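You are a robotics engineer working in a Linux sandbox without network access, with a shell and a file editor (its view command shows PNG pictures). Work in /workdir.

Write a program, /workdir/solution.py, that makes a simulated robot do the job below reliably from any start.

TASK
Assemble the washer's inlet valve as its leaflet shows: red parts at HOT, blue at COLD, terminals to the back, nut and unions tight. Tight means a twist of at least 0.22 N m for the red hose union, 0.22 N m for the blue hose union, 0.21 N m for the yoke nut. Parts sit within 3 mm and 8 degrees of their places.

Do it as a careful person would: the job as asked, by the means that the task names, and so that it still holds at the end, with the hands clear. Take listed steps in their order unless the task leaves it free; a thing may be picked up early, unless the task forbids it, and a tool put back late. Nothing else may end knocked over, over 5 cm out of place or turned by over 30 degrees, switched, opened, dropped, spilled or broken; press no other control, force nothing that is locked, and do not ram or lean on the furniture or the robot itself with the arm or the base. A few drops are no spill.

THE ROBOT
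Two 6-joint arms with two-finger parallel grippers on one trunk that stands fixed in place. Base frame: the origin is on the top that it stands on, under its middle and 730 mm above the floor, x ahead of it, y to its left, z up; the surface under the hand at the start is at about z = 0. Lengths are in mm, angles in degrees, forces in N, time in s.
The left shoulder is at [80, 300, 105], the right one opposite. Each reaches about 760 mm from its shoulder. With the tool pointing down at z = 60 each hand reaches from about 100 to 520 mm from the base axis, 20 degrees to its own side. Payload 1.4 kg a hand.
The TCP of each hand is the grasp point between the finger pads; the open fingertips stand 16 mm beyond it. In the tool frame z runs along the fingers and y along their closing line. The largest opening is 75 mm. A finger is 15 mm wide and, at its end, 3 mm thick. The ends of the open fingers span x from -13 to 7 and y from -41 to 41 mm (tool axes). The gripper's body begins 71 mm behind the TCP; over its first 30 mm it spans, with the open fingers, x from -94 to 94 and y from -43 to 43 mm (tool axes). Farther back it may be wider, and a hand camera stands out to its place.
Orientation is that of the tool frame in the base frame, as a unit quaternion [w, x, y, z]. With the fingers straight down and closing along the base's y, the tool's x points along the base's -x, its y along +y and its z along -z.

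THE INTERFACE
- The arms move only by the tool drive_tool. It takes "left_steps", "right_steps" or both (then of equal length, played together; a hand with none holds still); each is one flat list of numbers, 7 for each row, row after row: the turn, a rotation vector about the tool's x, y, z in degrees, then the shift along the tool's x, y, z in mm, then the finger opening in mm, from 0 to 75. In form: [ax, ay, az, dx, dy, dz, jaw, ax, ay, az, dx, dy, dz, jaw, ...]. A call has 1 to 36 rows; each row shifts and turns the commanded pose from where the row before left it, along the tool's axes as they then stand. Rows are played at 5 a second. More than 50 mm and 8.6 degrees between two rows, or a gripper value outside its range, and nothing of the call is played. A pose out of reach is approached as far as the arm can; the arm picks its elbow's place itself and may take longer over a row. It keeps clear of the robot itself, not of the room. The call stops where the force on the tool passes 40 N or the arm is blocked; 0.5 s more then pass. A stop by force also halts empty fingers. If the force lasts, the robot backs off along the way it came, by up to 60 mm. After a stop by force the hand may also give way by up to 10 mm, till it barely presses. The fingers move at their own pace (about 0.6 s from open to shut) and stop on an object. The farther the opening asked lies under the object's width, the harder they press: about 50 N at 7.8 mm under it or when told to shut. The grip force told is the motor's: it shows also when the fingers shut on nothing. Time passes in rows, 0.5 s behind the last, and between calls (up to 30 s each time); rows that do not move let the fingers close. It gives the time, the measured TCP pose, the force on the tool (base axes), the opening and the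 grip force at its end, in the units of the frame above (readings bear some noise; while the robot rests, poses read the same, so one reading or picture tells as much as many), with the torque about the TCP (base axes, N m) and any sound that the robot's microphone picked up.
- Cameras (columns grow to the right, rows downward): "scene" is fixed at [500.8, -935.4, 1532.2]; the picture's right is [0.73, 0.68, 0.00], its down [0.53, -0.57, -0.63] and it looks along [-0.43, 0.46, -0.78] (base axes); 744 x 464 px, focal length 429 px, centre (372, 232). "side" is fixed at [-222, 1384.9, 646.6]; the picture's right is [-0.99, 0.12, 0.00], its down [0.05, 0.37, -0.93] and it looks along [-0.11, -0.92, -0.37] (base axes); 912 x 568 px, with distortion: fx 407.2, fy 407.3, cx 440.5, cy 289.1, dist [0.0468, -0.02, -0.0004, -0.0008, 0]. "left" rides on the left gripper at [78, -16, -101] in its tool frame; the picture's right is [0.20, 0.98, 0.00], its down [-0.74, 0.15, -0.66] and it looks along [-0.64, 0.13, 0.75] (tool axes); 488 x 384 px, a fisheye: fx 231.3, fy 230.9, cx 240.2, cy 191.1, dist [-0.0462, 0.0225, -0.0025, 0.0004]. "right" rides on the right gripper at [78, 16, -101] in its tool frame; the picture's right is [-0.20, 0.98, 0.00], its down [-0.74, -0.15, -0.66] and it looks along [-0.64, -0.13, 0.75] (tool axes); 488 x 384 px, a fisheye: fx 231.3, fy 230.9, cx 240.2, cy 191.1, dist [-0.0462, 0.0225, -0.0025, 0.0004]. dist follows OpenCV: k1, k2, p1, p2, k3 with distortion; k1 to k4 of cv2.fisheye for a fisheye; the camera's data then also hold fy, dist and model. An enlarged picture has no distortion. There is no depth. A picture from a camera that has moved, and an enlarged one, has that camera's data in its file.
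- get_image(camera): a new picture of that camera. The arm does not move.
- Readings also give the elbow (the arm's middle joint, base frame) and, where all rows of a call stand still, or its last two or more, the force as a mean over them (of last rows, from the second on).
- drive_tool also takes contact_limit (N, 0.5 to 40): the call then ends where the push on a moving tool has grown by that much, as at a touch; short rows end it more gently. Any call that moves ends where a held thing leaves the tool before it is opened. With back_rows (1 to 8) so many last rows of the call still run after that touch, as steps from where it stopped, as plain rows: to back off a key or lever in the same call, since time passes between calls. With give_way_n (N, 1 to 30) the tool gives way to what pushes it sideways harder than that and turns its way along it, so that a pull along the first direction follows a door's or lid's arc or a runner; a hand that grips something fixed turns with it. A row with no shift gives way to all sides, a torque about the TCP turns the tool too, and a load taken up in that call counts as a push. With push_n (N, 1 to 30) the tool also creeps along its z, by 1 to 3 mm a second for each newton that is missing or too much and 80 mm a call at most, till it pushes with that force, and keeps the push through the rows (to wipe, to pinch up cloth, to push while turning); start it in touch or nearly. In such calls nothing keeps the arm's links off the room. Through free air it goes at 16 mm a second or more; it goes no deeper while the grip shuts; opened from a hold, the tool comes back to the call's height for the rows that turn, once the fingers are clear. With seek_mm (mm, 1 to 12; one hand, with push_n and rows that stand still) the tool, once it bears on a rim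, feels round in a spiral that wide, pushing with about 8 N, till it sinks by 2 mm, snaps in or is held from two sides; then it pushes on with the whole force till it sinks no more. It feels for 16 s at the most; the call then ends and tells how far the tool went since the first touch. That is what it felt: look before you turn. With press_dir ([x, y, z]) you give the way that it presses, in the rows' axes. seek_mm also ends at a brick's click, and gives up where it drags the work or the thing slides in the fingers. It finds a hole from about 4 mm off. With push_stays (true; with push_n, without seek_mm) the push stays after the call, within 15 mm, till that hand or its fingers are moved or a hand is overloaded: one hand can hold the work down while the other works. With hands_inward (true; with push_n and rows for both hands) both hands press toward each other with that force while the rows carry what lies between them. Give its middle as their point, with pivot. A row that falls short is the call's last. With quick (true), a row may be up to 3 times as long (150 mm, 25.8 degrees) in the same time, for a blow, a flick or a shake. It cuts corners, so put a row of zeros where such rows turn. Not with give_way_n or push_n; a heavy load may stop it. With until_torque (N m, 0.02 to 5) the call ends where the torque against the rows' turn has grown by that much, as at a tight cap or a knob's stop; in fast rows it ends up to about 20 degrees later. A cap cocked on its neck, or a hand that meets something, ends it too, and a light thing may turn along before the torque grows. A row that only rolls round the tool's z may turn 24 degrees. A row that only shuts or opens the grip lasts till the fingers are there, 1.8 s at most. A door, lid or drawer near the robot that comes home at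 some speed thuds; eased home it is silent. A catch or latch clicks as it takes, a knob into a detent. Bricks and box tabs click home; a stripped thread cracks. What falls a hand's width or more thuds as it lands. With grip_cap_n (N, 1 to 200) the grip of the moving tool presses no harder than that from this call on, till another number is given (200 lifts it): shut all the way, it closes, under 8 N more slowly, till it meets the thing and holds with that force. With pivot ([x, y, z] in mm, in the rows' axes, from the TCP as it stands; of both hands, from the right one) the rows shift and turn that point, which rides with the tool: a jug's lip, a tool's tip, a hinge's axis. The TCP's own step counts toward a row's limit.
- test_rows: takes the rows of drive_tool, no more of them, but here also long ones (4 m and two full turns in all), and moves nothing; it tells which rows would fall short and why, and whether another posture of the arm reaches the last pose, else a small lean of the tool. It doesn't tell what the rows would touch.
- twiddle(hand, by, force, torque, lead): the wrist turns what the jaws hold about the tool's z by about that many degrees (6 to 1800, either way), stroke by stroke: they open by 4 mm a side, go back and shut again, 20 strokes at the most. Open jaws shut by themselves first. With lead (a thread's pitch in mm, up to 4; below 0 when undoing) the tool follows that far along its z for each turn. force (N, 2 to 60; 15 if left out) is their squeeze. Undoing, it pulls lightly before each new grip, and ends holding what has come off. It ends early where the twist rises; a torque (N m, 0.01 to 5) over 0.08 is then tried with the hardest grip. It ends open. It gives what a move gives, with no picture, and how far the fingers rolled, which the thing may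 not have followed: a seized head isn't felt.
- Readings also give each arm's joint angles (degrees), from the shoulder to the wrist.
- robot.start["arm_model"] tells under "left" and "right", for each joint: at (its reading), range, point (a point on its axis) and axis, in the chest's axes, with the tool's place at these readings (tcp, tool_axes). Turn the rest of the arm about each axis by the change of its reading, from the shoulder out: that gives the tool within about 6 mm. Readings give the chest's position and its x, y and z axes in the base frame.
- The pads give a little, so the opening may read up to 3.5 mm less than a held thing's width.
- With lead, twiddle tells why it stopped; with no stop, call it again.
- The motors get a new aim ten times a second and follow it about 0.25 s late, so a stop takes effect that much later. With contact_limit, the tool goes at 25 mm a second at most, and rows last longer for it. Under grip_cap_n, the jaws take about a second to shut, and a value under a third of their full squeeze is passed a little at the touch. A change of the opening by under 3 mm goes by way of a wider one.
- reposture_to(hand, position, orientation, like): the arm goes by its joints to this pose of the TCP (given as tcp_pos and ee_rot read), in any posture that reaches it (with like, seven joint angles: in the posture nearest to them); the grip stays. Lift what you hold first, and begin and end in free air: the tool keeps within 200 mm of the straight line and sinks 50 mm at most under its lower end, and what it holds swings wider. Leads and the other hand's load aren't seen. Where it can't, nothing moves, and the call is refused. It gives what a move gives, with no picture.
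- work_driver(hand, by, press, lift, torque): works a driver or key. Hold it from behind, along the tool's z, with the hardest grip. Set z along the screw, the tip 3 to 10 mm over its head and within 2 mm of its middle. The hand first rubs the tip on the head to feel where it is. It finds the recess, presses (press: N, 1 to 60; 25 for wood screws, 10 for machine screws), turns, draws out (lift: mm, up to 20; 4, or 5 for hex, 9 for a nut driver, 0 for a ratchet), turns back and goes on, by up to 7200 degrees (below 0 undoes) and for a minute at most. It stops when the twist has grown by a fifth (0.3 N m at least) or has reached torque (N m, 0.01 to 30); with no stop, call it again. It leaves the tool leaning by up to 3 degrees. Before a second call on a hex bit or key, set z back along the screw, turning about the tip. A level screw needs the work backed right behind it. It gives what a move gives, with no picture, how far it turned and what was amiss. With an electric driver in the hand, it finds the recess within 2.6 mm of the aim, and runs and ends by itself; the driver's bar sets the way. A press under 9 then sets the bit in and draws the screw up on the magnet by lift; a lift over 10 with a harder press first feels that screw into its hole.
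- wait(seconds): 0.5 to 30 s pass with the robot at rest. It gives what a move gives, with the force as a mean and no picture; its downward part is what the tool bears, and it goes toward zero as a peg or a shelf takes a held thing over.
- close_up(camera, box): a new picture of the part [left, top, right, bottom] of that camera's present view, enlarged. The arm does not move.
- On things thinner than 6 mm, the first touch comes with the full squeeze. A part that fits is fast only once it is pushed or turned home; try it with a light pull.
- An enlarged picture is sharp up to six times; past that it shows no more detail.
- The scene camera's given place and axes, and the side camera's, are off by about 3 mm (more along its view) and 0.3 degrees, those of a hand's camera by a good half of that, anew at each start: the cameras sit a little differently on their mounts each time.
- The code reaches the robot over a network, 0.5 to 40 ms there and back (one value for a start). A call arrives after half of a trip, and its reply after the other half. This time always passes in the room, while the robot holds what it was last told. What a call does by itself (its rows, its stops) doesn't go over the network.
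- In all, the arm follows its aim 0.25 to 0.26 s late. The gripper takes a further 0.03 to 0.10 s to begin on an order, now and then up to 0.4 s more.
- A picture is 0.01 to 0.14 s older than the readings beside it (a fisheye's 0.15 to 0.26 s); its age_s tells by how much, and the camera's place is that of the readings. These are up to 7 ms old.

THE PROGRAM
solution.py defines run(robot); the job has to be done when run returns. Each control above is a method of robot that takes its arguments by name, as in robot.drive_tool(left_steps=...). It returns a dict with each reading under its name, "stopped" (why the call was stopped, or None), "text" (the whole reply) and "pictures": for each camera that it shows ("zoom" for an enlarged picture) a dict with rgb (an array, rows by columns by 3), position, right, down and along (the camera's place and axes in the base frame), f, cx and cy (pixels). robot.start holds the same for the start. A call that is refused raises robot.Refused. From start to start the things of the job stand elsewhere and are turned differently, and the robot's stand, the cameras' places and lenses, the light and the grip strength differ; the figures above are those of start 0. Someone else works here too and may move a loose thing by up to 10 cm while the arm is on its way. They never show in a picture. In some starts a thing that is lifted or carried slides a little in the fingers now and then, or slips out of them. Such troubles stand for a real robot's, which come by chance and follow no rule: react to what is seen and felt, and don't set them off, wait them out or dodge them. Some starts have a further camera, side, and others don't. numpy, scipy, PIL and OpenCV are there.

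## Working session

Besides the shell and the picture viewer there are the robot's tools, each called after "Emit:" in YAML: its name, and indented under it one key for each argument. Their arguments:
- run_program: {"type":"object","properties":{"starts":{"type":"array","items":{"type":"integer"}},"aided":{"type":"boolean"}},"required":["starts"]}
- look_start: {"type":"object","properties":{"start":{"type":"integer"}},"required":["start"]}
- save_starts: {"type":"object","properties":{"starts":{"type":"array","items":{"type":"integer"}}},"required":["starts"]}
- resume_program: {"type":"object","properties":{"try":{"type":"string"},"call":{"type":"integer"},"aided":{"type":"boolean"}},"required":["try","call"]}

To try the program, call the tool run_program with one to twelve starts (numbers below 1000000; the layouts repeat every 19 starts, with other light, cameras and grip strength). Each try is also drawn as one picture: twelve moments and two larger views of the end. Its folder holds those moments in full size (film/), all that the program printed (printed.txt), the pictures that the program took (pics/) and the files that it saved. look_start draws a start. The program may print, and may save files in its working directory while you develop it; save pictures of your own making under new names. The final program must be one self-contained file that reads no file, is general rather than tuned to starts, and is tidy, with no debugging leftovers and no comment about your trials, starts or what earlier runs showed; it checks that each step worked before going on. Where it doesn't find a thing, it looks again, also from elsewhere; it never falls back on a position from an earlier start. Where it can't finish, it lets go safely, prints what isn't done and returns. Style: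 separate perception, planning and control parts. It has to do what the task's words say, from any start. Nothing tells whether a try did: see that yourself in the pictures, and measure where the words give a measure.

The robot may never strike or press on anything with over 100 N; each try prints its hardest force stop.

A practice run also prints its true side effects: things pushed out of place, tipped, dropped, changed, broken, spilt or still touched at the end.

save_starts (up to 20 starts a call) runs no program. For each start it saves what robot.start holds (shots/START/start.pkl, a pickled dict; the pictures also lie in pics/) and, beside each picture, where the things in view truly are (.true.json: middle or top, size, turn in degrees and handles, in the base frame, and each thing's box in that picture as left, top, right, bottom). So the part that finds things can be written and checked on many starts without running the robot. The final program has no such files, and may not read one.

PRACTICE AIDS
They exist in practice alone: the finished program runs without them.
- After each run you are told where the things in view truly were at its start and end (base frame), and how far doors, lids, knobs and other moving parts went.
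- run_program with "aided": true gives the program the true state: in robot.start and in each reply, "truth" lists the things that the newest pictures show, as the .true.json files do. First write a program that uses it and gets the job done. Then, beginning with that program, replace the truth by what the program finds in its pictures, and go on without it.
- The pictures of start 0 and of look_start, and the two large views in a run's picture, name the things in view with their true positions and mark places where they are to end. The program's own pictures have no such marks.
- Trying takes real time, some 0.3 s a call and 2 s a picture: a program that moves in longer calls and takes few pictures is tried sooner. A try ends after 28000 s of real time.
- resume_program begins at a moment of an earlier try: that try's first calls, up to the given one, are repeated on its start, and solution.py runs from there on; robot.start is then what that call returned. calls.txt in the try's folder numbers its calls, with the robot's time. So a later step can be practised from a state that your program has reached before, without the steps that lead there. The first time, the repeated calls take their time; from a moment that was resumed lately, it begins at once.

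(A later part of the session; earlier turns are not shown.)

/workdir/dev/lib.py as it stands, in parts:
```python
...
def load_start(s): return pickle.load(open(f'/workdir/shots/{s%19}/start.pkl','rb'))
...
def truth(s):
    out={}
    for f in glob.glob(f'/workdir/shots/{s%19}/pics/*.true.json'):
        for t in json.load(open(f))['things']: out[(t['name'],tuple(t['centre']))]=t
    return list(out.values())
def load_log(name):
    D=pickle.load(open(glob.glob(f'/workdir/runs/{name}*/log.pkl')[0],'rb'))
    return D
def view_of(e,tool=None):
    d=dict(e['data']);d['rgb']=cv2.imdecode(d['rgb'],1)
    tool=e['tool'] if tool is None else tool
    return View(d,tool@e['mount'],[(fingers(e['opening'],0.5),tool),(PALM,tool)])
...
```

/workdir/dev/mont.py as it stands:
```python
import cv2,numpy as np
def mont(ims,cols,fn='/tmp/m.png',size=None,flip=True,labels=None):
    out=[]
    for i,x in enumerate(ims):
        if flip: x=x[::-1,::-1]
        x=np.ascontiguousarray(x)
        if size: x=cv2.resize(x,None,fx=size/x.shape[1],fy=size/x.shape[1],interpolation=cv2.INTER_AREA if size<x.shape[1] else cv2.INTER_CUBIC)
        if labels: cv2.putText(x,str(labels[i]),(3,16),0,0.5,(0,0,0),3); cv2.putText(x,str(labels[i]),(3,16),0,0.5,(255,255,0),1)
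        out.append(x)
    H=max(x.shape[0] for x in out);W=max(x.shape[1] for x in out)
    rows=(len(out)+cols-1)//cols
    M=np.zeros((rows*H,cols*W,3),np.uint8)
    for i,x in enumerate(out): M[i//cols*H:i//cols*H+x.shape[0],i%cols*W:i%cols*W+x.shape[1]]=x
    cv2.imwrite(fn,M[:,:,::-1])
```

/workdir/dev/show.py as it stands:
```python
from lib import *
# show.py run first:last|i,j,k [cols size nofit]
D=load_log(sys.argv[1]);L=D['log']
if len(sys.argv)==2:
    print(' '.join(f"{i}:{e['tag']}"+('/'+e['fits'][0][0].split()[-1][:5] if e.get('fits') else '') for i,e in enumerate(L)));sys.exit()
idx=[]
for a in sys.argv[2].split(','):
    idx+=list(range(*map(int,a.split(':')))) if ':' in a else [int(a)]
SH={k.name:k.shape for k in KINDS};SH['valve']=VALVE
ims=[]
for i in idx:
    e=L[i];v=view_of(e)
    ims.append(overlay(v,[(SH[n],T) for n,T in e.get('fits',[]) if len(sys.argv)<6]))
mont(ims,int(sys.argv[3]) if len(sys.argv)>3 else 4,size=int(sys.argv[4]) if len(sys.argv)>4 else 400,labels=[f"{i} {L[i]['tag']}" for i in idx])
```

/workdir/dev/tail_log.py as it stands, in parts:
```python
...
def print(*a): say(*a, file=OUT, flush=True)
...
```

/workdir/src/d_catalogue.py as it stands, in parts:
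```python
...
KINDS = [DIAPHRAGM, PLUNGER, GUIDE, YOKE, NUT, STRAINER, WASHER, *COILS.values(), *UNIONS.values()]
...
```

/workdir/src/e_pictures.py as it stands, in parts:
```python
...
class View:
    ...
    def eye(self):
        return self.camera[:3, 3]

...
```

```bash
cd /workdir; grep -v anchors runs/020_start5/out.txt | cut -c1-200 | sed 's/  */ /g'
```

```text
 [325] stopped: touch
touch [0.46 0.2 7.9 ] tilt 0.7 yaw -89.1 F [-0.4 0.6 -0.5] M [ 0.18 0.2 -0.03] w 27.3 ff 31.5 t 353.6
 both nut 0.7 [-0.52 0.24 -0.67 0.4 0.63 0.28]
seen [-0.19 0.26 7.18] tilt 0.3 yaw -88.8 F [-0.4 0.6 -0.5] M [ 0.18 0.2 -0.03] w 27.3 ff 31.5 t 353.6
 TRUE ([399.0, 70.0, 105.0], -119.0, 0, [96.0, 113.0]) ([372.0, 70.0, 60.0], -90.0)
turned [0.23 1.8 5.62] tilt 0.3 yaw 152.0 F [-5.4 2.5 6.4] M [-0.01 -0.36 0.07] w 27.3 ff 30.8 t 358.1
 both nut 0.65 [ 0.1 0.29 0.2 0.5 -0.37 0.14]
seen [0.55 0.73 6.51] tilt 0.5 yaw 152.8 F [-5.4 2.5 6.4] M [-0.01 -0.36 0.07] w 27.3 ff 30.8 t 358.1
 TRUE ([399.0, 70.0, 105.0], 122.0, 0, [96.0, 113.0]) ([372.0, 70.0, 60.0], -90.0)
back [ 1.12 -3.37 3.4 ] tilt 0.7 yaw -87.7 F [-1.8 1.5 -2.2] M [-0.04 0.01 -0.01] w 44.3 ff 0.0 t 363.5
 off [-1.28 3.08 3.1 0.62 -0.42 0.47] [-0.9 2.16 4.17]
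shut [ 0.76 -0.11 6.31] tilt 0.1 yaw -87.1 F [-2.6 1.5 0.5] M [0.01 0.03 0.05] w 27.7 ff 26.4 t 365.9
turned [-0.34 -0.64 4.38] tilt 1.0 yaw 153.2 F [-3.7 2.3 6.6] M [ 0.02 -0.07 0.06] w 27.4 ff 31.0 t 369.9
back [-0.7 2.8 10.34] tilt 0.1 yaw -87.5 F [ 3.5 -2.5 1.4] M [0.05 0.03 0. ] w 44.4 ff 0.0 t 374.5
 off [ 0.72 -2.84 -4.13 0.05 0.02 0.27] [-0.39 0.17 1.27]
shut [ 0.86 -0.21 6.41] tilt 0.1 yaw -87.1 F [-3.6 2.5 0.1] M [-0.02 -0.02 0.04] w 27.5 ff 26.4 t 376.9
turned [-0.45 -1.35 4.54] tilt 0.7 yaw 153.5 F [-4.6 2.8 4.6] M [-0.04 -0.32 0.06] w 27.4 ff 25.9 t 380.9
back [-1.75 0.87 1.88] tilt 0.8 yaw -88.2 F [-3.1 3.3 -1.5] M [-0.05 0.03 0.01] w 44.4 ff 0.1 t 385.9
 off [ 1.46 -0.86 3.95 -0.18 -0.76 0.94] [ 0.63 -0.43 4.04]
shut [0.99 0.12 5.67] tilt 0.3 yaw -86.8 F [-3.6 2.8 -0.3] M [-0.07 -0.1 -0.02] w 27.6 ff 26.2 t 388.4
turned [ 0.15 -0.62 3.87] tilt 1.2 yaw 153.7 F [-5.4 2.9 5.6] M [-0.03 -0.35 0.01] w 27.3 ff 30.1 t 392.7
back [-1.54 0.2 6.38] tilt 0.7 yaw -87.7 F [ 3.1 -1.2 2. ] M [-0.03 0.04 0. ] w 44.3 ff 0.0 t 397.3
 off [ 1.25 -0.23 -0.88 -0.01 -0.71 0.49] [ 1.51 -0.6 3.43]
shut [ 1.14 -0.14 5.5 ] tilt 0.1 yaw -87.1 F [-5.7 3.1 -0.2] M [-0.04 0. 0.01] w 27.6 ff 26.0 t 399.6
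turned [ 0.16 -0.65 3.4 ] tilt 0.7 yaw 153.5 F [-4.2 2.3 5. ] M [ 0.04 -0.17 0.05] w 27.4 ff 30.9 t 403.9
 both nut 0.61 [-0.12 0.87 1.6 0.05 0.76 1.5 ]
seen [0.41 0.67 5.17] tilt 0.2 yaw 156.0 F [-4.2 2.3 5. ] M [ 0.04 -0.17 0.05] w 27.4 ff 30.9 t 403.9
 TRUE ([399.0, 70.0, 103.0], 5.0, 0, [95.0, 112.0]) ([372.0, 70.0, 60.0], -90.0)
back [ 1.39 -1.33 4.15] tilt 0.8 yaw -84.9 F [0.1 0.1 0.5] M [ 0.07 0.01 -0.03] w 44.4 ff 0.1 t 409.3
 off [-1.69 1.29 0.98 -0.01 -0.83 0.86] [0.32 0.31 4.11]
shut [ 0.41 -0.71 5.6 ] tilt 0.6 yaw -83.9 F [-1.7 1.2 -1.1] M [0.04 0.13 0.01] w 27.6 ff 26.0 t 412.6
turned [0.45 1.05 3.66] tilt 0.3 yaw 156.6 F [-4.3 2.9 5.3] M [-0.01 -0.17 0.08] w 27.4 ff 30.4 t 416.2
back [ 0.56 -1.29 4.12] tilt 0.7 yaw -84.7 F [-1.4 0.8 -0.4] M [-0.04 -0.01 -0.02] w 44.4 ff 0.1 t 421.2
 off [-0.77 1.09 0.69 0.42 -0.59 0.7 ] [-0.22 1.07 4.6 ]
shut [ 0.41 -0.19 5. ] tilt 0.1 yaw -83.8 F [-5. 3.3 0. ] M [-0.08 -0.11 -0.04] w 27.5 ff 31.2 t 423.7
turned [0.71 1.26 3.46] tilt 1.0 yaw 156.6 F [-4.1 1.9 6.1] M [ 0.1 -0.09 0.07] w 27.2 ff 29.9 t 428.0
back [-1.19 -0.32 3.87] tilt 0.9 yaw -84.7 F [ 5.3 -2.3 1. ] M [-0.02 0.03 -0.07] w 44.2 ff 0.0 t 433.1
 off [ 0.84 0.26 0.59 0.06 -0.93 0.64] [0.37 1.25 5.01]
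shut [ 0.4 -0.19 3.82] tilt 0.3 yaw -83.9 F [ 2.2 -2.3 -0.4] M [0.04 0.15 0. ] w 27.4 ff 31.2 t 435.5
turned [0.44 1.38 1.41] tilt 0.6 yaw 156.5 F [-6.4 2.8 6. ] M [ 0.01 -0.56 0.05] w 27.1 ff 29.5 t 439.4
back [-0.97 0.78 3.82] tilt 0.8 yaw -84.4 F [-1.3 1.4 -0.7] M [-0.01 0.04 -0.04] w 45.1 ff 0.0 t 444.5
 off [ 0.68 -0.86 0.33 0.16 -0.77 0.4 ] [0.84 0.65 5.24]
shut [-0.76 -1.01 4.72] tilt 0.7 yaw -84.6 F [ 5.2 -3.7 4. ] M [0.29 0.34 0.01] w 27.3 ff 26.2 t 446.0
turned [0.31 1.83 2.3 ] tilt 0.7 yaw 156.0 F [-6.6 2.6 6.6] M [ 0.01 -0.55 0.03] w 26.9 ff 31.2 t 449.6
 both nut 0.57 [-0.09 -1.29 1.31 -0.35 0.84 3.31]
seen [0.44 0.59 3.8 ] tilt 0.2 yaw 158.2 F [-6.6 2.6 6.6] M [ 0.01 -0.55 0.03] w 26.9 ff 31.2 t 449.6
 TRUE ([399.0, 70.0, 102.0], -110.0, 0, [93.0, 110.0]) ([372.0, 70.0, 60.0], -90.0)
back [0. 0.61 4.26] tilt 0.6 yaw -82.3 F [ 3.3 -3.4 1.7] M [-0.02 0.05 -0.02] w 45.0 ff 0.1 t 455.0
 off [-0.19 -0.64 -0.5 -0.01 -0.56 0.49] [0.71 0.2 4.89]
shut [ 0.59 -0.01 3.74] tilt 0.7 yaw -82.3 F [-4.2 3.6 0.4] M [-0.13 -0.07 -0.04] w 26.9 ff 25.9 t 456.6
turned [1.03 0.92 1.88] tilt 1.4 yaw 158.4 F [-3.3 2.1 7.1] M [0.01 0. 0.06] w 26.7 ff 30.4 t 460.9
back [ 1.38 -0.88 9.04] tilt 0.4 yaw -82.7 F [1.1 0.1 0.7] M [ 0.01 -0.01 0. ] w 44.7 ff 0.1 t 465.5
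 off [-1.38 0.67 -5.59 0.4 -0.09 0.9 ] [-0.25 0.67 0.98]
shut [ 0.69 -0.14 2.15] tilt 0.4 yaw -81.8 F [-4.4 3.4 -2. ] M [-0.19 -0.17 -0.04] w 26.9 ff 25.8 t 468.9
turned [0.51 0.42 0.36] tilt 1.1 yaw 158.8 F [-5.2 3.7 4.9] M [-0.14 -0.23 0.05] w 26.7 ff 31.0 t 473.2
back [ 1.06 -2.37 -0.59] tilt 0.6 yaw -82.8 F [-1. 1.3 -0.6] M [-0.04 0.02 -0.02] w 44.5 ff 0.0 t 478.3
 off [-1.09 2.1 3.7 0.54 -0.16 0.91] [-1.02 2.14 3.57]
shut [0.78 0.36 3.47] tilt 0.1 yaw -81.5 F [ 5.9 -3.8 4.1] M [0.36 0.27 0.05] w 26.8 ff 31.6 t 481.6
turned [0.1 0.84 1.71] tilt 0.6 yaw 159.4 F [-2.1 0.9 7.3] M [0.08 0.12 0.06] w 26.6 ff 30.7 t 485.1
back [-0.07 0.74 5.34] tilt 0.5 yaw -82.6 F [ 1.4 -0.2 0.3] M [-0.07 0. -0.06] w 44.5 ff 0.0 t 489.8
 off [ 0.03 -0.96 -2.56 0.44 -0.19 0.79] [-0.99 1.47 1.77]
shut [ 0.02 -0.18 2.63] tilt 0.1 yaw -81.2 F [ 4.6 -4.6 4.5] M [0.32 0.33 0.02] w 26.7 ff 26.3 t 492.2
turned [0.16 1.02 0.87] tilt 0.6 yaw 159.0 F [-4.5 3.5 5.1] M [-0.18 -0.34 0.1 ] w 26.6 ff 31.2 t 495.8
 both nut 0.44 [-0.17 -0.93 1.71 -0.18 1.09 4.96]
seen [ 1.19 -0.19 2.38] tilt 0.8 yaw 164.6 F [-4.5 3.5 5.1] M [-0.18 -0.34 0.1 ] w 26.6 ff 31.2 t 495.8
 TRUE ([399.0, 70.0, 101.0], 136.0, 0, [92.0, 109.0]) ([372.0, 70.0, 60.0], -90.0)
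back [-3.22 0.84 -0.32] tilt 0.7 yaw -76.2 F [-2.8 2.3 -0.5] M [-0.04 -0.03 -0.04] w 44.5 ff 0.1 t 502.0
 off [ 3.02 -0.91 2.63 0.01 -0.71 0.81] [1.12 0.84 3.61]
shut [1.67 0.1 2.25] tilt 0.2 yaw -74.9 F [ 3.3 -3.6 2.6] M [0.29 0.36 0. ] w 26.6 ff 25.6 t 504.4
turned [1.12 0.3 0.52] tilt 1.0 yaw 165.7 F [-4.1 3.5 4.4] M [-0.14 -0.08 0.01] w 26.6 ff 25.6 t 508.3
back [-1.18 -0.12 4.31] tilt 0.5 yaw -76.1 F [-3.1 3.2 -1.2] M [-0.03 -0.01 -0.07] w 44.5 ff 0.0 t 513.0
 off [ 1.09 -0.04 -2.32 0.28 -0.39 0.75] [1.88 0.81 1.99]
shut [ 1.04 -0.97 1.57] tilt 0.3 yaw -75.3 F [-3.6 4.2 -0.6] M [-0.15 0.06 -0.05] w 26.6 ff 31.7 t 515.5
turned [1.15 0.61 0.02] tilt 0.6 yaw 165.7 F [-1.6 3.1 6.1] M [-0.04 0.45 0.07] w 26.5 ff 30.6 t 519.5
back [0.72 0.22 3.48] tilt 0.4 yaw -75.8 F [-0.7 -0.5 0.5] M [-0.02 0.01 -0.01] w 44.5 ff 0.0 t 524.1
 off [-0.69 -0.41 -1.8 0.44 0.04 0.4 ] [1.4 0.53 0.73]
shut [ 0.29 -1.24 1.14] tilt 0.1 yaw -75.3 F [-3.8 2.8 0.2] M [-0.24 -0.04 -0.09] w 26.6 ff 31.3 t 526.8
turned [ 1.31 1.8 -0.4 ] tilt 0.7 yaw 165.2 F [-4.2 3.7 5. ] M [-0.22 -0.18 0.07] w 26.6 ff 31.2 t 531.1
 [414] stopped: stopped in row 8 (left hand): the torque grew by the amount asked; the commanded pose is now the measured one
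back [ 4.28 -1.41 -3.58] tilt 0.6 yaw -152.0 F [-3.6 1.9 0.5] M [ 0.01 -0.05 -0.09] w 45.0 ff 2.4 t 534.4
 off [-4.81 -5.36 4.98 -0.65 0.22 76.63] [-1.97 -3.22 4.21]
shut [0.77 0.33 0.54] tilt 0.4 yaw -75.1 F [ 5.3 -5.7 4.4] M [0.44 0.29 0.01] w 26.9 ff 31.3 t 539.6
 [418] stopped: stopped in row 3 (left hand): the torque grew by the amount asked; the commanded pose is now the measured one
turned [1.13 1.12 0.44] tilt 0.5 yaw -89.0 F [ 2.8 -1.9 1.7] M [ 0.27 0.12 -0.01] w 26.9 ff 30.6 t 540.8
 both nut 0.41 [ 0.64 0.17 2.46 -0.23 0.28 4.57]
seen [1.75 0.59 2.11] tilt 0.5 yaw -85.2 F [ 2.8 -1.9 1.7] M [ 0.27 0.12 -0.01] w 26.9 ff 30.6 t 540.8
 TRUE ([398.0, 71.0, 100.0], 127.0, 0, [91.0, 108.0]) ([371.0, 70.0, 60.0], -88.0)
more [1.56 0.62 2.1 ] tilt 0.4 yaw -86.0 F [ 1.6 -1.9 2.1] M [-0.05 0.03 0.05] w 26.9 ff 31.3 t 542.3
 TRUE ([398.0, 71.0, 100.0], 126.0, 0, [91.0, 108.0]) ([371.0, 70.0, 60.0], -88.0)
more [1.39 0.43 2.11] tilt 0.5 yaw -87.7 F [ 3.4 -1.5 3.8] M [0.03 0.09 0.12] w 26.9 ff 30.6 t 543.4
 TRUE ([398.0, 71.0, 100.0], 125.0, 0, [91.0, 108.0]) ([371.0, 70.0, 60.0], -88.0)
more [1.31 0.33 2.12] tilt 0.4 yaw -89.5 F [ 3.5 -2.6 2.7] M [-0.04 0.14 0.11] w 26.8 ff 30.8 t 544.6
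 TRUE ([398.0, 71.0, 100.0], 123.0, 0, [91.0, 108.0]) ([371.0, 70.0, 60.0], -88.0)
more [1.51 0.8 2.1 ] tilt 0.4 yaw -91.7 F [ 2.7 -2.1 3.1] M [0. 0.14 0.13] w 26.8 ff 30.6 t 545.7
 TRUE ([398.0, 71.0, 100.0], 121.0, 0, [91.0, 108.0]) ([371.0, 70.0, 60.0], -88.0)
more [1.32 0.58 2.1 ] tilt 0.4 yaw -93.7 F [ 2.8 -1.9 2.3] M [0.01 0.08 0.16] w 26.8 ff 30.7 t 546.9
 TRUE ([398.0, 71.0, 100.0], 119.0, 0, [91.0, 108.0]) ([371.0, 70.0, 60.0], -88.0)
more [1. 0.14 2.08] tilt 0.4 yaw -95.8 F [ 2.3 -2.2 1.7] M [0.04 0.02 0.13] w 26.8 ff 30.5 t 548.0
 TRUE ([398.0, 71.0, 100.0], 117.0, 0, [91.0, 108.0]) ([371.0, 70.0, 60.0], -88.0)
more [1.4 0.71 1.99] tilt 0.4 yaw -98.1 F [ 2.5 -2.8 3.1] M [-0.03 0.09 0.14] w 26.8 ff 30.2 t 549.2
 TRUE ([398.0, 71.0, 100.0], 114.0, 0, [91.0, 108.0]) ([371.0, 70.0, 60.0], -88.0)
more [1.45 0.45 1.86] tilt 0.4 yaw -99.9 F [-2.8 1.3 0.7] M [-0.06 0.02 0.15] w 26.8 ff 30.7 t 550.4
 TRUE ([398.0, 71.0, 100.0], 112.0, 0, [91.0, 108.0]) ([371.0, 70.0, 60.0], -88.0)
more [1.61 1.05 2.04] tilt 0.4 yaw -101.8 F [ 3. -2.9 1.8] M [0.09 0.09 0.14] w 26.8 ff 30.6 t 551.5
 TRUE ([398.0, 71.0, 100.0], 110.0, 0, [91.0, 108.0]) ([371.0, 70.0, 60.0], -88.0)
more [1.67 1.29 2.23] tilt 0.5 yaw -104.0 F [ 3. -3.4 2.8] M [0.14 0.1 0.11] w 26.8 ff 30.3 t 552.7
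 TRUE ([398.0, 71.0, 100.0], 108.0, 0, [91.0, 108.0]) ([371.0, 70.0, 60.0], -88.0)
more [1.24 0.69 2.13] tilt 0.4 yaw -106.1 F [ 2.6 -1.8 3.2] M [0. 0.03 0.13] w 26.8 ff 29.7 t 553.8
 TRUE ([398.0, 71.0, 99.0], 106.0, 0, [91.0, 108.0]) ([371.0, 70.0, 60.0], -88.0)
more [1.28 0.53 2.1 ] tilt 0.4 yaw -107.7 F [-2. 1.4 0.1] M [ 0.03 -0.01 0.1 ] w 26.8 ff 30.5 t 555.0
 TRUE ([398.0, 71.0, 99.0], 104.0, 0, [91.0, 108.0]) ([371.0, 70.0, 60.0], -88.0)
more [1.14 0.43 2.23] tilt 0.4 yaw -110.0 F [ 2.1 -0.9 0.5] M [-0.07 0.05 0.12] w 26.7 ff 29.9 t 556.1
 TRUE ([398.0, 71.0, 99.0], 102.0, 0, [91.0, 108.0]) ([371.0, 70.0, 60.0], -88.0)
more [0.79 0.31 2.24] tilt 0.4 yaw -112.0 F [ 2.2 -1.5 0.3] M [-0.05 0.04 0.12] w 26.7 ff 29.9 t 557.3
 TRUE ([398.0, 71.0, 99.0], 100.0, 0, [91.0, 108.0]) ([371.0, 70.0, 60.0], -88.0)
more [0.7 0.19 2.22] tilt 0.4 yaw -114.2 F [ 1.4 -2.1 2. ] M [ 0. -0.02 0.06] w 26.7 ff 30.1 t 558.5
 TRUE ([398.0, 71.0, 99.0], 98.0, 0, [91.0, 108.0]) ([371.0, 70.0, 60.0], -88.0)
more [0.86 0.32 2.27] tilt 0.3 yaw -116.5 F [ 0.1 -0.2 0.7] M [-0.14 0.09 0.05] w 26.7 ff 30.7 t 559.6
 TRUE ([398.0, 71.0, 99.0], 95.0, 0, [91.0, 108.0]) ([371.0, 70.0, 60.0], -88.0)
```

```bash
cd /workdir/dev; export OMP_NUM_THREADS=1 OPENBLAS_NUM_THREADS=1; cat x1.py | head -80; python3 show.py 011_start5; python3 - <<'P'
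from lib import *
D=load_log('011_start5')
for i,e in enumerate(D['log']):
    v=view_of(e);print(i,e['tag'],v.rgb.shape,v.lens.f,v.eye.round(),e['args'])
P
```

```text
BLANKET = Shape([box((-100, 800), (-700, 700), (0, 58))])
def go(arm, tool, relief):
    stops = plan_route(arm, arm.readings_for(tool), relief)
    if stops is None: raise Trouble('no route')
    arm.travel(stops)
def varied(arm, tools, count):
    q = arm.readings_for(tools); chosen = [np.argmin(norm(q - arm.q))]
    while len(chosen) < count:
        chosen.append(np.argmax(norm(q[:, None] - q[chosen]).min(1)))
    out, here = [], arm.q
    while chosen:
        i = min(chosen, key=lambda i: norm(q[i] - here)); chosen.remove(i); out.append(tools[i]); here = q[i]
    return out
def park(arm, relief):
    go(arm, arm.tool_at(np.array([arm.side * 25, -20, 105, 70, 0, 0.])), relief)
def sight_valve(arm, cal, wide=False):
    v = arm.close_up(cal.valve[:3, 3], 230)
    f = best_fit(VALVE, cal.valve, [v], doubt(5, 1.5), (8, 4, 2, 1, .6), 12, 0.6)
    d = difference(f.pose, cal.valve)
    if f.score > 0.5: cal.learn(arm.side, arm.q, f)
    print(arm.name, 'valve', round(f.score, 2), d, 'q', arm.q)
def opening(robot):
    cal = Calibration(); arms = [Arm(robot, h, cal) for h in SIDES]
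    relief = Relief([(BLANKET, np.eye(4))])
    TAG.update(tag='valve')
    for arm in arms:
        go(arm, lookouts(arm, np.array([400, 20, VALVE_TOP]), [330], [0], [18])[0], relief)
        f = find_valve(arm.picture()); print(arm.name, arm.tool[:3, 3], f.score, f.pose[:3, 3])
        cal.learn(arm.side, arm.q, f)
        relief = Relief([(BLANKET, np.eye(4))] + [(s, cal.valve) for s in (VALVE, LEAFLET)])
        tools = lookouts(arm, cal.valve[:3, 3], [210, 250, 290], [-70, -35, 0, 35, 70], [0, 12, 25], [-20, 0, 20])
        tools = tools[usable(arm, tools, relief, 18) & (tools[:, 2, 3] > 150)]
        for T in varied(arm, tools, 7):
            go(arm, T, relief); sight_valve(arm, cal)
        print(cal.valve[:3, 3], heading(cal.valve[:3, 0]), cal.errors[arm.side])
        park(arm, relief)
    return cal, arms, relief
def experiment(robot):
    t0 = time.time()
    cal, arms, relief = opening(robot); print('real', time.time() - t0, robot.t)
    seen = {}
    for arm in arms:
        TAG.update(tag='survey')
        for x, y in [(510, 110), (510, 330), (350, 330), (190, 330), (190, 110), (350, 110)]:
            P = np.array([cal.valve[0, 3] - 419 + x, cal.valve[1, 3] + y * arm.side, 20])
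            tools = lookouts(arm, P, [220, 260, 300], [-100, -75, -50, -25, 0, 25, 50, 75, 100], [-20, -10, 0, 10, 20], [-20, 0, 20])
            tools = tools[usable(arm, tools, relief, 18)]
            eyes = (tools @ arm.mount)[:, :3, 3]
            slant = angle_between(eyes - P, UP)
            i = np.argmin(slant - 0.15 * eyes[:, 2] + 0.1 * norm(arm.readings_for(tools) - arm.q))
            go(arm, tools[i], relief); print('survey', P, len(tools), slant[i], arm.q, arm.tool[:3, 3])
            arm.close_up(P, 280); arm.picture()
            for t in robot.last['truth']: seen[t['name'], tuple(t['centre'])] = t
        print('real', time.time() - t0, robot.t)
        for t in seen.values():
            P = np.array(t['centre'])
            if (P[1] - cal.valve[1, 3]) * arm.side < 0 or t['tilt'] or t['name'] not in 'diaphragm, plunger guide, red coil, blue coil, strainer, hose washer, coil yoke, red hose union, blue hose union, yoke nut': continue
            tools = lookouts(arm, P, [170], [-80, -40, 0, 40, 80], [0, 15, 28], [-25, 0, 25])
            tools = tools[usable(arm, tools, relief, 5)]
            TAG.update(tag='part', thing=t); print(t['name'], len(tools))
            for T in varied(arm, tools, 5) if len(tools) > 5 else []:
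                go(arm, T, relief); arm.close_up(P, 150 if 'yoke' in t['name'] and 'coil' in t['name'] else 62)
        TAG.update(tag='valve')
        tools = lookouts(arm, cal.valve[:3, 3], [190, 230], [-80, -40, 0, 40, 80], [0, 15, 28], [-25, 0, 25])
        tools = tools[usable(arm, tools, relief, 18) & (tools[:, 2, 3] > 135)]
        for T in varied(arm, tools, 6):
            go(arm, T, relief); sight_valve(arm, cal)
        park(arm, relief)
    print('real', time.time() - t0, robot.t, cal.valve[:3, 3], cal.errors)
    dump(errors=cal.errors, valve=cal.valve, sightings=cal.sightings, truth=list(seen.values()))
def run(robot):
    try: experiment(Spy(robot))
    except Exception:
        print(traceback.format_exc()); dump()
0:valve 1:valve 2:valve 3:valve 4:valve 5:valve 6:valve 7:valve 8:valve 9:valve 10:valve 11:valve 12:valve 13:valve 14:valve 15:valve 16:survey 17:survey 18:survey 19:survey 20:survey 21:survey 22:survey 23:survey 24:survey 25:survey 26:survey 27:survey 28:part 29:part 30:part 31:part 32:part 33:part 34:part 35:part 36:part 37:part 38:valve 39:valve 40:valve 41:valve 42:valve 43:valve 44:survey 45:survey 46:survey 47:survey 48:survey 49:survey 50:survey 51:survey 52:survey 53:survey 54:survey 55:survey 56:part 57:part 58:part 59:part 60:part 61:part 62:part 63:part 64:part 65:part 66:valve 67:valve 68:valve 69:valve 70:valve 71:valve
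0 valve (384, 488, 3) [231.3 230.9] [203. 142. 281.] ()
1 valve (488, 488, 3) [507.2 507.2] [214. 152. 273.] (array([377.41,  70.56,  47.3 ]), 230)
2 valve (488, 488, 3) [511.2 511.2] [133. 105. 204.] (array([375.11,  73.82,  47.4 ]), 230)
3 valve (488, 488, 3) [507.2 507.2] [155. 135. 221.] (array([375.41,  71.17,  46.63]), 230)
4 valve (488, 488, 3) [513.1 513.1] [198. 235. 204.] (array([376.07,  68.08,  46.78]), 230)
5 valve (488, 488, 3) [512.7 512.7] [233. 252. 221.] (array([376.14,  68.61,  47.15]), 230)
6 valve (488, 488, 3) [513.4 513.4] [323. 308. 203.] (array([375.95,  68.83,  46.85]), 230)
7 valve (488, 488, 3) [503.9 503.9] [158.  -3. 220.] (array([376.02,  68.66,  46.65]), 230)
8 valve (384, 488, 3) [231.3 230.9] [ 210. -114.  282.] ()
9 valve (488, 488, 3) [515.2 515.2] [207. -84. 225.] (array([376.32,  69.08,  46.94]), 230)
10 valve (488, 488, 3) [502.4 502.4] [ 327. -153.  228.] (array([375.07,  67.48,  46.81]), 230)
11 valve (488, 488, 3) [510.2 510.2] [ 340. -100.  279.] (array([376.87,  69.79,  46.32]), 230)
12 valve (488, 488, 3) [528.1 528.1] [ 382. -176.  204.] (array([378.12,  71.88,  46.07]), 230)
13 valve (488, 488, 3) [521.6 521.6] [150.  39. 228.] (array([378.27,  72.27,  46.08]), 230)
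14 valve (488, 488, 3) [514.6 514.6] [146.  90. 220.] (array([378.22,  71.98,  46.13]), 230)
15 valve (488, 488, 3) [515.2 515.2] [234.  56. 300.] (array([378.16,  71.68,  46.27]), 230)
16 survey (488, 488, 3) [418.5 418.5] [393. 182. 312.] (array([469.02, 181.05,  20.  ]), 280)
17 survey (384, 488, 3) [231.3 230.9] [393. 182. 312.] ()
18 survey (488, 488, 3) [414.5 414.5] [404. 364. 310.] (array([469.02, 401.05,  20.  ]), 280)
19 survey (384, 488, 3) [231.3 230.9] [404. 364. 310.] ()
20 survey (488, 488, 3) [343.6 343.6] [348. 391. 278.] (array([309.02, 401.05,  20.  ]), 280)
21 survey (384, 488, 3) [231.3 230.9] [348. 391. 278.] ()
22 survey (488, 488, 3) [261.8 261.8] [181. 391. 237.] (array([149.02, 401.05,  20.  ]), 280)
23 survey (384, 488, 3) [231.3 230.9] [181. 391. 237.] ()
24 survey (488, 488, 3) [267.2 267.2] [146. 149. 240.] (array([149.02, 181.05,  20.  ]), 280)
25 survey (384, 488, 3) [231.3 230.9] [146. 149. 240.] ()
26 survey (488, 488, 3) [412.1 412.1] [238. 164. 310.] (array([309.02, 181.05,  20.  ]), 280)
27 survey (384, 488, 3) [231.3 230.9] [238. 164. 310.] ()
28 part (488, 488, 3) [1252.3 1252.3] [295. 208. 188.] (array([295., 287.,  35.]), 62)
29 part (488, 488, 3) [1221.5 1221.5] [156. 279. 134.] (array([295., 287.,  35.]), 62)
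30 part (488, 488, 3) [1234. 1234.] [183. 369. 132.] (array([295., 287.,  35.]), 62)
31 part (488, 488, 3) [1219.7 1219.7] [228. 327. 186.] (array([295., 287.,  35.]), 62)
32 part (488, 488, 3) [1230.4 1230.4] [262. 422. 134.] (array([295., 287.,  35.]), 62)
33 part (488, 488, 3) [1214.5 1214.5] [260. 508. 132.] (array([341., 395.,  35.]), 62)
34 part (488, 488, 3) [1216.3 1216.3] [265. 406. 187.] (array([341., 395.,  35.]), 62)
35 part (488, 488, 3) [1230.4 1230.4] [215. 335. 133.] (array([341., 395.,  35.]), 62)
36 part (488, 488, 3) [1221.5 1221.5] [315. 322. 187.] (array([341., 395.,  35.]), 62)
37 part (488, 488, 3) [1226.8 1226.8] [378. 261. 133.] (array([341., 395.,  35.]), 62)
38 valve (488, 488, 3) [364.9 364.9] [262.  46. 238.] (array([378.02,  71.05,  45.91]), 230)
39 valve (488, 488, 3) [381. 381.] [228.  37. 218.] (array([378.34,  70.99,  45.89]), 230)
40 valve (488, 488, 3) [374.1 374.1] [272. 129. 242.] (array([378.23,  71.14,  45.96]), 230)
41 valve (488, 488, 3) [380. 380.] [240. 142. 217.] (array([377.89,  71.47,  45.66]), 230)
42 valve (488, 488, 3) [376. 376.] [319. 212. 218.] (array([377.88,  71.59,  45.57]), 230)
43 valve (488, 488, 3) [373.9 373.9] [327. 210. 221.] (array([377.79,  71.75,  45.69]), 230)
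44 survey (488, 488, 3) [409.6 409.6] [395. -28. 310.] (array([468.98, -38.03,  20.  ]), 280)
45 survey (384, 488, 3) [231.3 230.9] [395. -28. 310.] ()
46 survey (488, 488, 3) [410.9 410.9] [ 410. -218.  310.] (array([ 468.98, -258.03,   20.  ]), 280)
47 survey (384, 488, 3) [231.3 230.9] [ 410. -218.  310.] ()
48 survey (488, 488, 3) [346.5 346.5] [ 336. -228.  278.] (array([ 308.98, -258.03,   20.  ]), 280)
49 survey (384, 488, 3) [231.3 230.9] [ 336. -228.  278.] ()
50 survey (488, 488, 3) [257.8 257.8] [  84. -208.  230.] (array([ 148.98, -258.03,   20.  ]), 280)
51 survey (384, 488, 3) [231.3 230.9] [  84. -208.  230.] ()
52 survey (488, 488, 3) [410.9 410.9] [108. -99. 309.] (array([148.98, -38.03,  20.  ]), 280)
53 survey (384, 488, 3) [231.3 230.9] [108. -99. 309.] ()
54 survey (488, 488, 3) [416. 416.] [246. -77. 311.] (array([308.98, -38.03,  20.  ]), 280)
55 survey (384, 488, 3) [231.3 230.9] [246. -77. 311.] ()
56 part (488, 488, 3) [1250.4 1250.4] [ 393. -187.  188.] (array([ 396., -265.,   35.]), 62)
57 part (488, 488, 3) [1228.6 1228.6] [ 291. -173.  133.] (array([ 396., -265.,   35.]), 62)
58 part (488, 488, 3) [1212.8 1212.8] [ 257. -263.  133.] (array([ 396., -265.,   35.]), 62)
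59 part (488, 488, 3) [1226.8 1226.8] [ 331. -309.  186.] (array([ 396., -265.,   35.]), 62)
60 part (488, 488, 3) [1226.8 1226.8] [ 370. -401.  134.] (array([ 396., -265.,   35.]), 62)
61 part (488, 488, 3) [1211. 1211.] [ 234. -342.  132.] (array([ 192., -209.,   35.]), 62)
62 part (488, 488, 3) [1211. 1211.] [ 209. -285.  186.] (array([ 192., -209.,   35.]), 62)
63 part (488, 488, 3) [1207.6 1207.6] [ 110. -306.  178.] (array([ 192., -209.,   35.]), 62)
64 part (488, 488, 3) [1216.3 1216.3] [ 109. -305.  178.] (array([ 192., -209.,   35.]), 62)
65 part (488, 488, 3) [1216.3 1216.3] [ 108. -305.  178.] (array([ 192., -209.,   35.]), 62)
66 valve (488, 488, 3) [384.6 384.6] [361. -77. 223.] (array([377.98,  71.97,  45.62]), 230)
67 valve (488, 488, 3) [377.4 377.4] [271. -30. 221.] (array([377.97,  71.85,  45.49]), 230)
68 valve (488, 488, 3) [375.7 375.7] [262. -29. 216.] (array([377.83,  71.84,  45.9 ]), 230)
69 valve (488, 488, 3) [375.2 375.2] [288. -10. 240.] (array([377.76,  71.66,  45.83]), 230)
70 valve (488, 488, 3) [382.7 382.7] [256.  67. 242.] (array([377.38,  71.23,  45.84]), 230)
71 valve (488, 488, 3) [376.2 376.2] [257.  67. 242.] (array([377.48,  71.38,  45.91]), 230)
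```

```bash
cd /workdir/dev; export OMP_NUM_THREADS=1 OPENBLAS_NUM_THREADS=1; python3 show.py 011_start5 16,18,20,22,24,26,44,46,48,50,52,54 4 488 nofit
```

```text
(no output)
```

View /tmp/m.png

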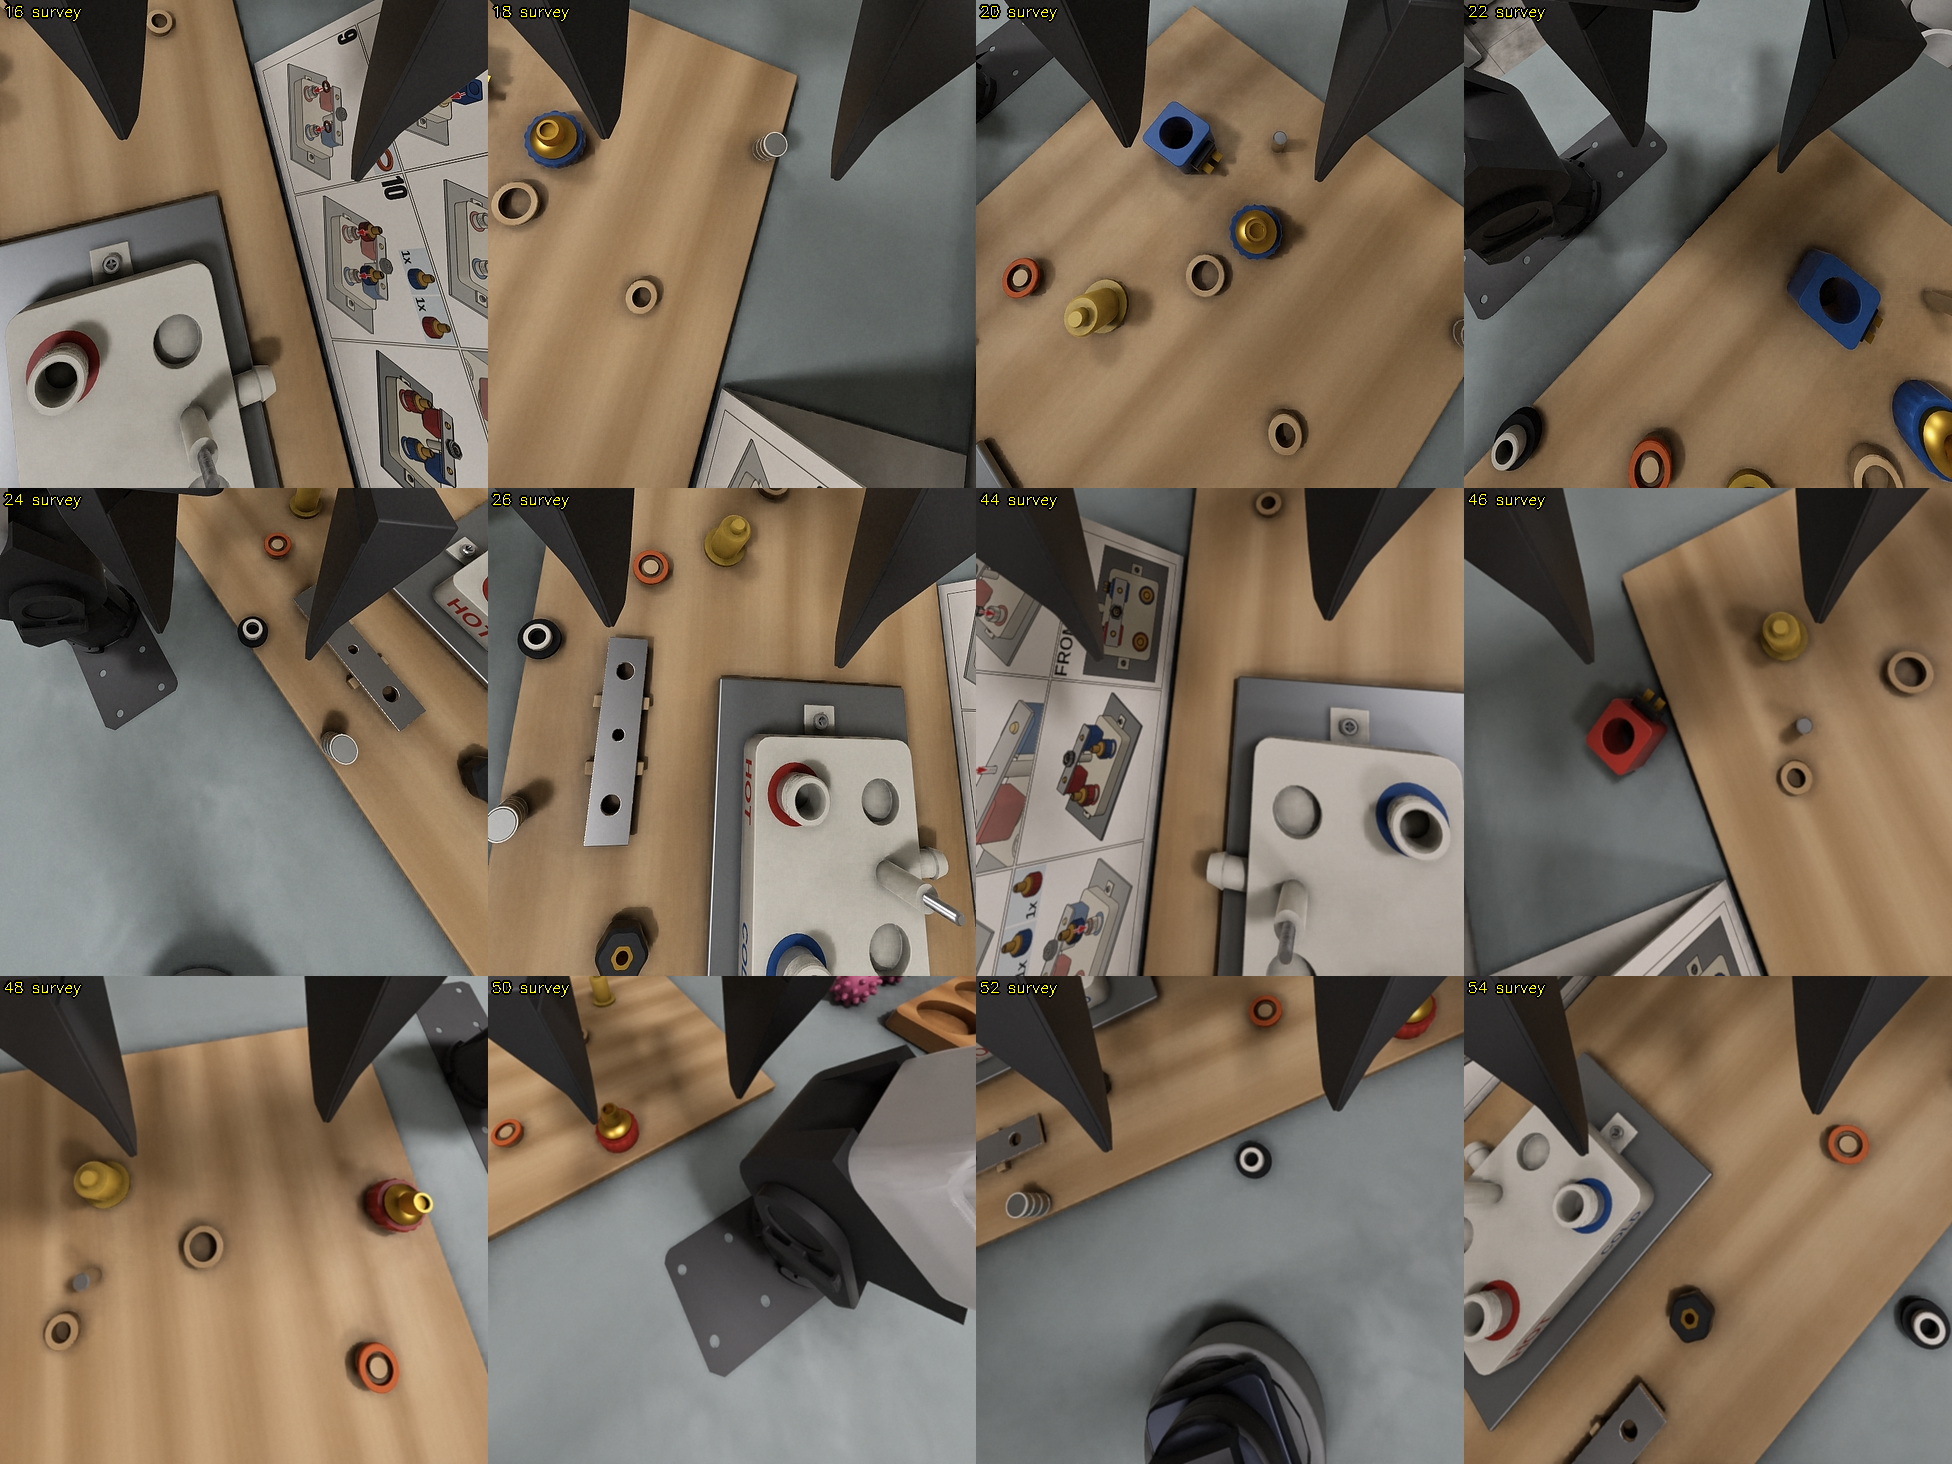

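```bash
cd /workdir/dev; export OMP_NUM_THREADS=1 OPENBLAS_NUM_THREADS=1; python3 - <<'P'
from lib import *
names={k.name for k in KINDS}
for s in range(19):
    T=truth(s);v=[t for t in T if 'valve body' in t['name']]
    w=[t for t in T if t['name']=='hose washer']
    print(s,v and v[0]['centre'],[(t['name'],t['centre'],t['size']) for t in T if t['name'] not in names and 'valve' not in t['name']])
    print('    ',[(t['name'],[int(c) for c in t['centre']],t['tilt']) for t in T if t['name'] in names and t['tilt']>3])
P
python3 - <<'P'
import sys;sys.path.insert(0,'/workdir/dev')
from lib import *
ims=[load_start(s)['pictures']['scene']['rgb'] for s in range(19)]
mont(ims,5,size=400,labels=[str(s) for s in range(19)])
P
cat mont.py
```

```text
0 [] []
     [('diaphragm', [204, -210, 14], 44), ('blue hose union', [195, 231, 28], 26)]
1 [422.0, 120.0, 60.0] []
     [('red coil', [566, -268, 23], 20)]
2 [] []
     [('yoke nut', [204, -130, 13], 54)]
3 [] []
     [('plunger guide', [175, 30, 13], 98), ('blue coil', [188, 213, 22], 19), ('blue hose union', [195, 126, 28], 26)]
4 [] []
     []
5 [372.0, 70.0, 60.0] []
     []
6 [] []
     [('diaphragm', [205, 246, 14], 46), ('blue coil', [559, 250, 26], 16)]
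7 [] []
     [('plunger guide', [169, 201, 13], 98), ('blue hose union', [134, 347, 15], 113)]
8 [422.0, 20.0, 60.0] []
     [('blue coil', [181, 60, 20], 21)]
9 [] []
     [('plunger guide', [595, 300, 13], 98), ('red coil', [191, 44, 23], 18), ('blue hose union', [194, 233, 28], 23)]
10 [372.0, -30.0, 60.0] []
     [('diaphragm', [517, 352, 11], 121)]
11 [422.0, 20.0, 60.0] []
     [('diaphragm', [566, 356, 11], 123)]
12 [] []
     []
13 [] []
     [('red coil', [568, -382, 23], 20), ('yoke nut', [204, -234, 13], 57)]
14 [] []
     [('blue hose union', [193, 279, 28], 23)]
15 [] []
     [('diaphragm', [204, 126, 14], 42), ('plunger guide', [591, 304, 13], 98), ('strainer', [176, 324, 8], 90), ('blue hose union', [195, 262, 28], 26)]
16 [422.0, 20.0, 60.0] []
     []
17 [422.0, -30.0, 60.0] []
     [('blue coil', [198, -11, 26], 16)]
18 [] []
     [('diaphragm', [202, -357, 14], 36)]
import cv2,numpy as np
def mont(ims,cols,fn='/tmp/m.png',size=None,flip=True,labels=None):
    out=[]
    for i,x in enumerate(ims):
        if flip: x=x[::-1,::-1]
        x=np.ascontiguousarray(x)
        if size: x=cv2.resize(x,None,fx=size/x.shape[1],fy=size/x.shape[1],interpolation=cv2.INTER_AREA if size<x.shape[1] else cv2.INTER_CUBIC)
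        if labels: cv2.putText(x,str(labels[i]),(3,16),0,0.5,(0,0,0),3); cv2.putText(x,str(labels[i]),(3,16),0,0.5,(255,255,0),1)
        out.append(x)
    H=max(x.shape[0] for x in out);W=max(x.shape[1] for x in out)
    rows=(len(out)+cols-1)//cols
    M=np.zeros((rows*H,cols*W,3),np.uint8)
    for i,x in enumerate(out): M[i//cols*H:i//cols*H+x.shape[0],i%cols*W:i%cols*W+x.shape[1]]=x
    cv2.imwrite(fn,M[:,:,::-1])
```

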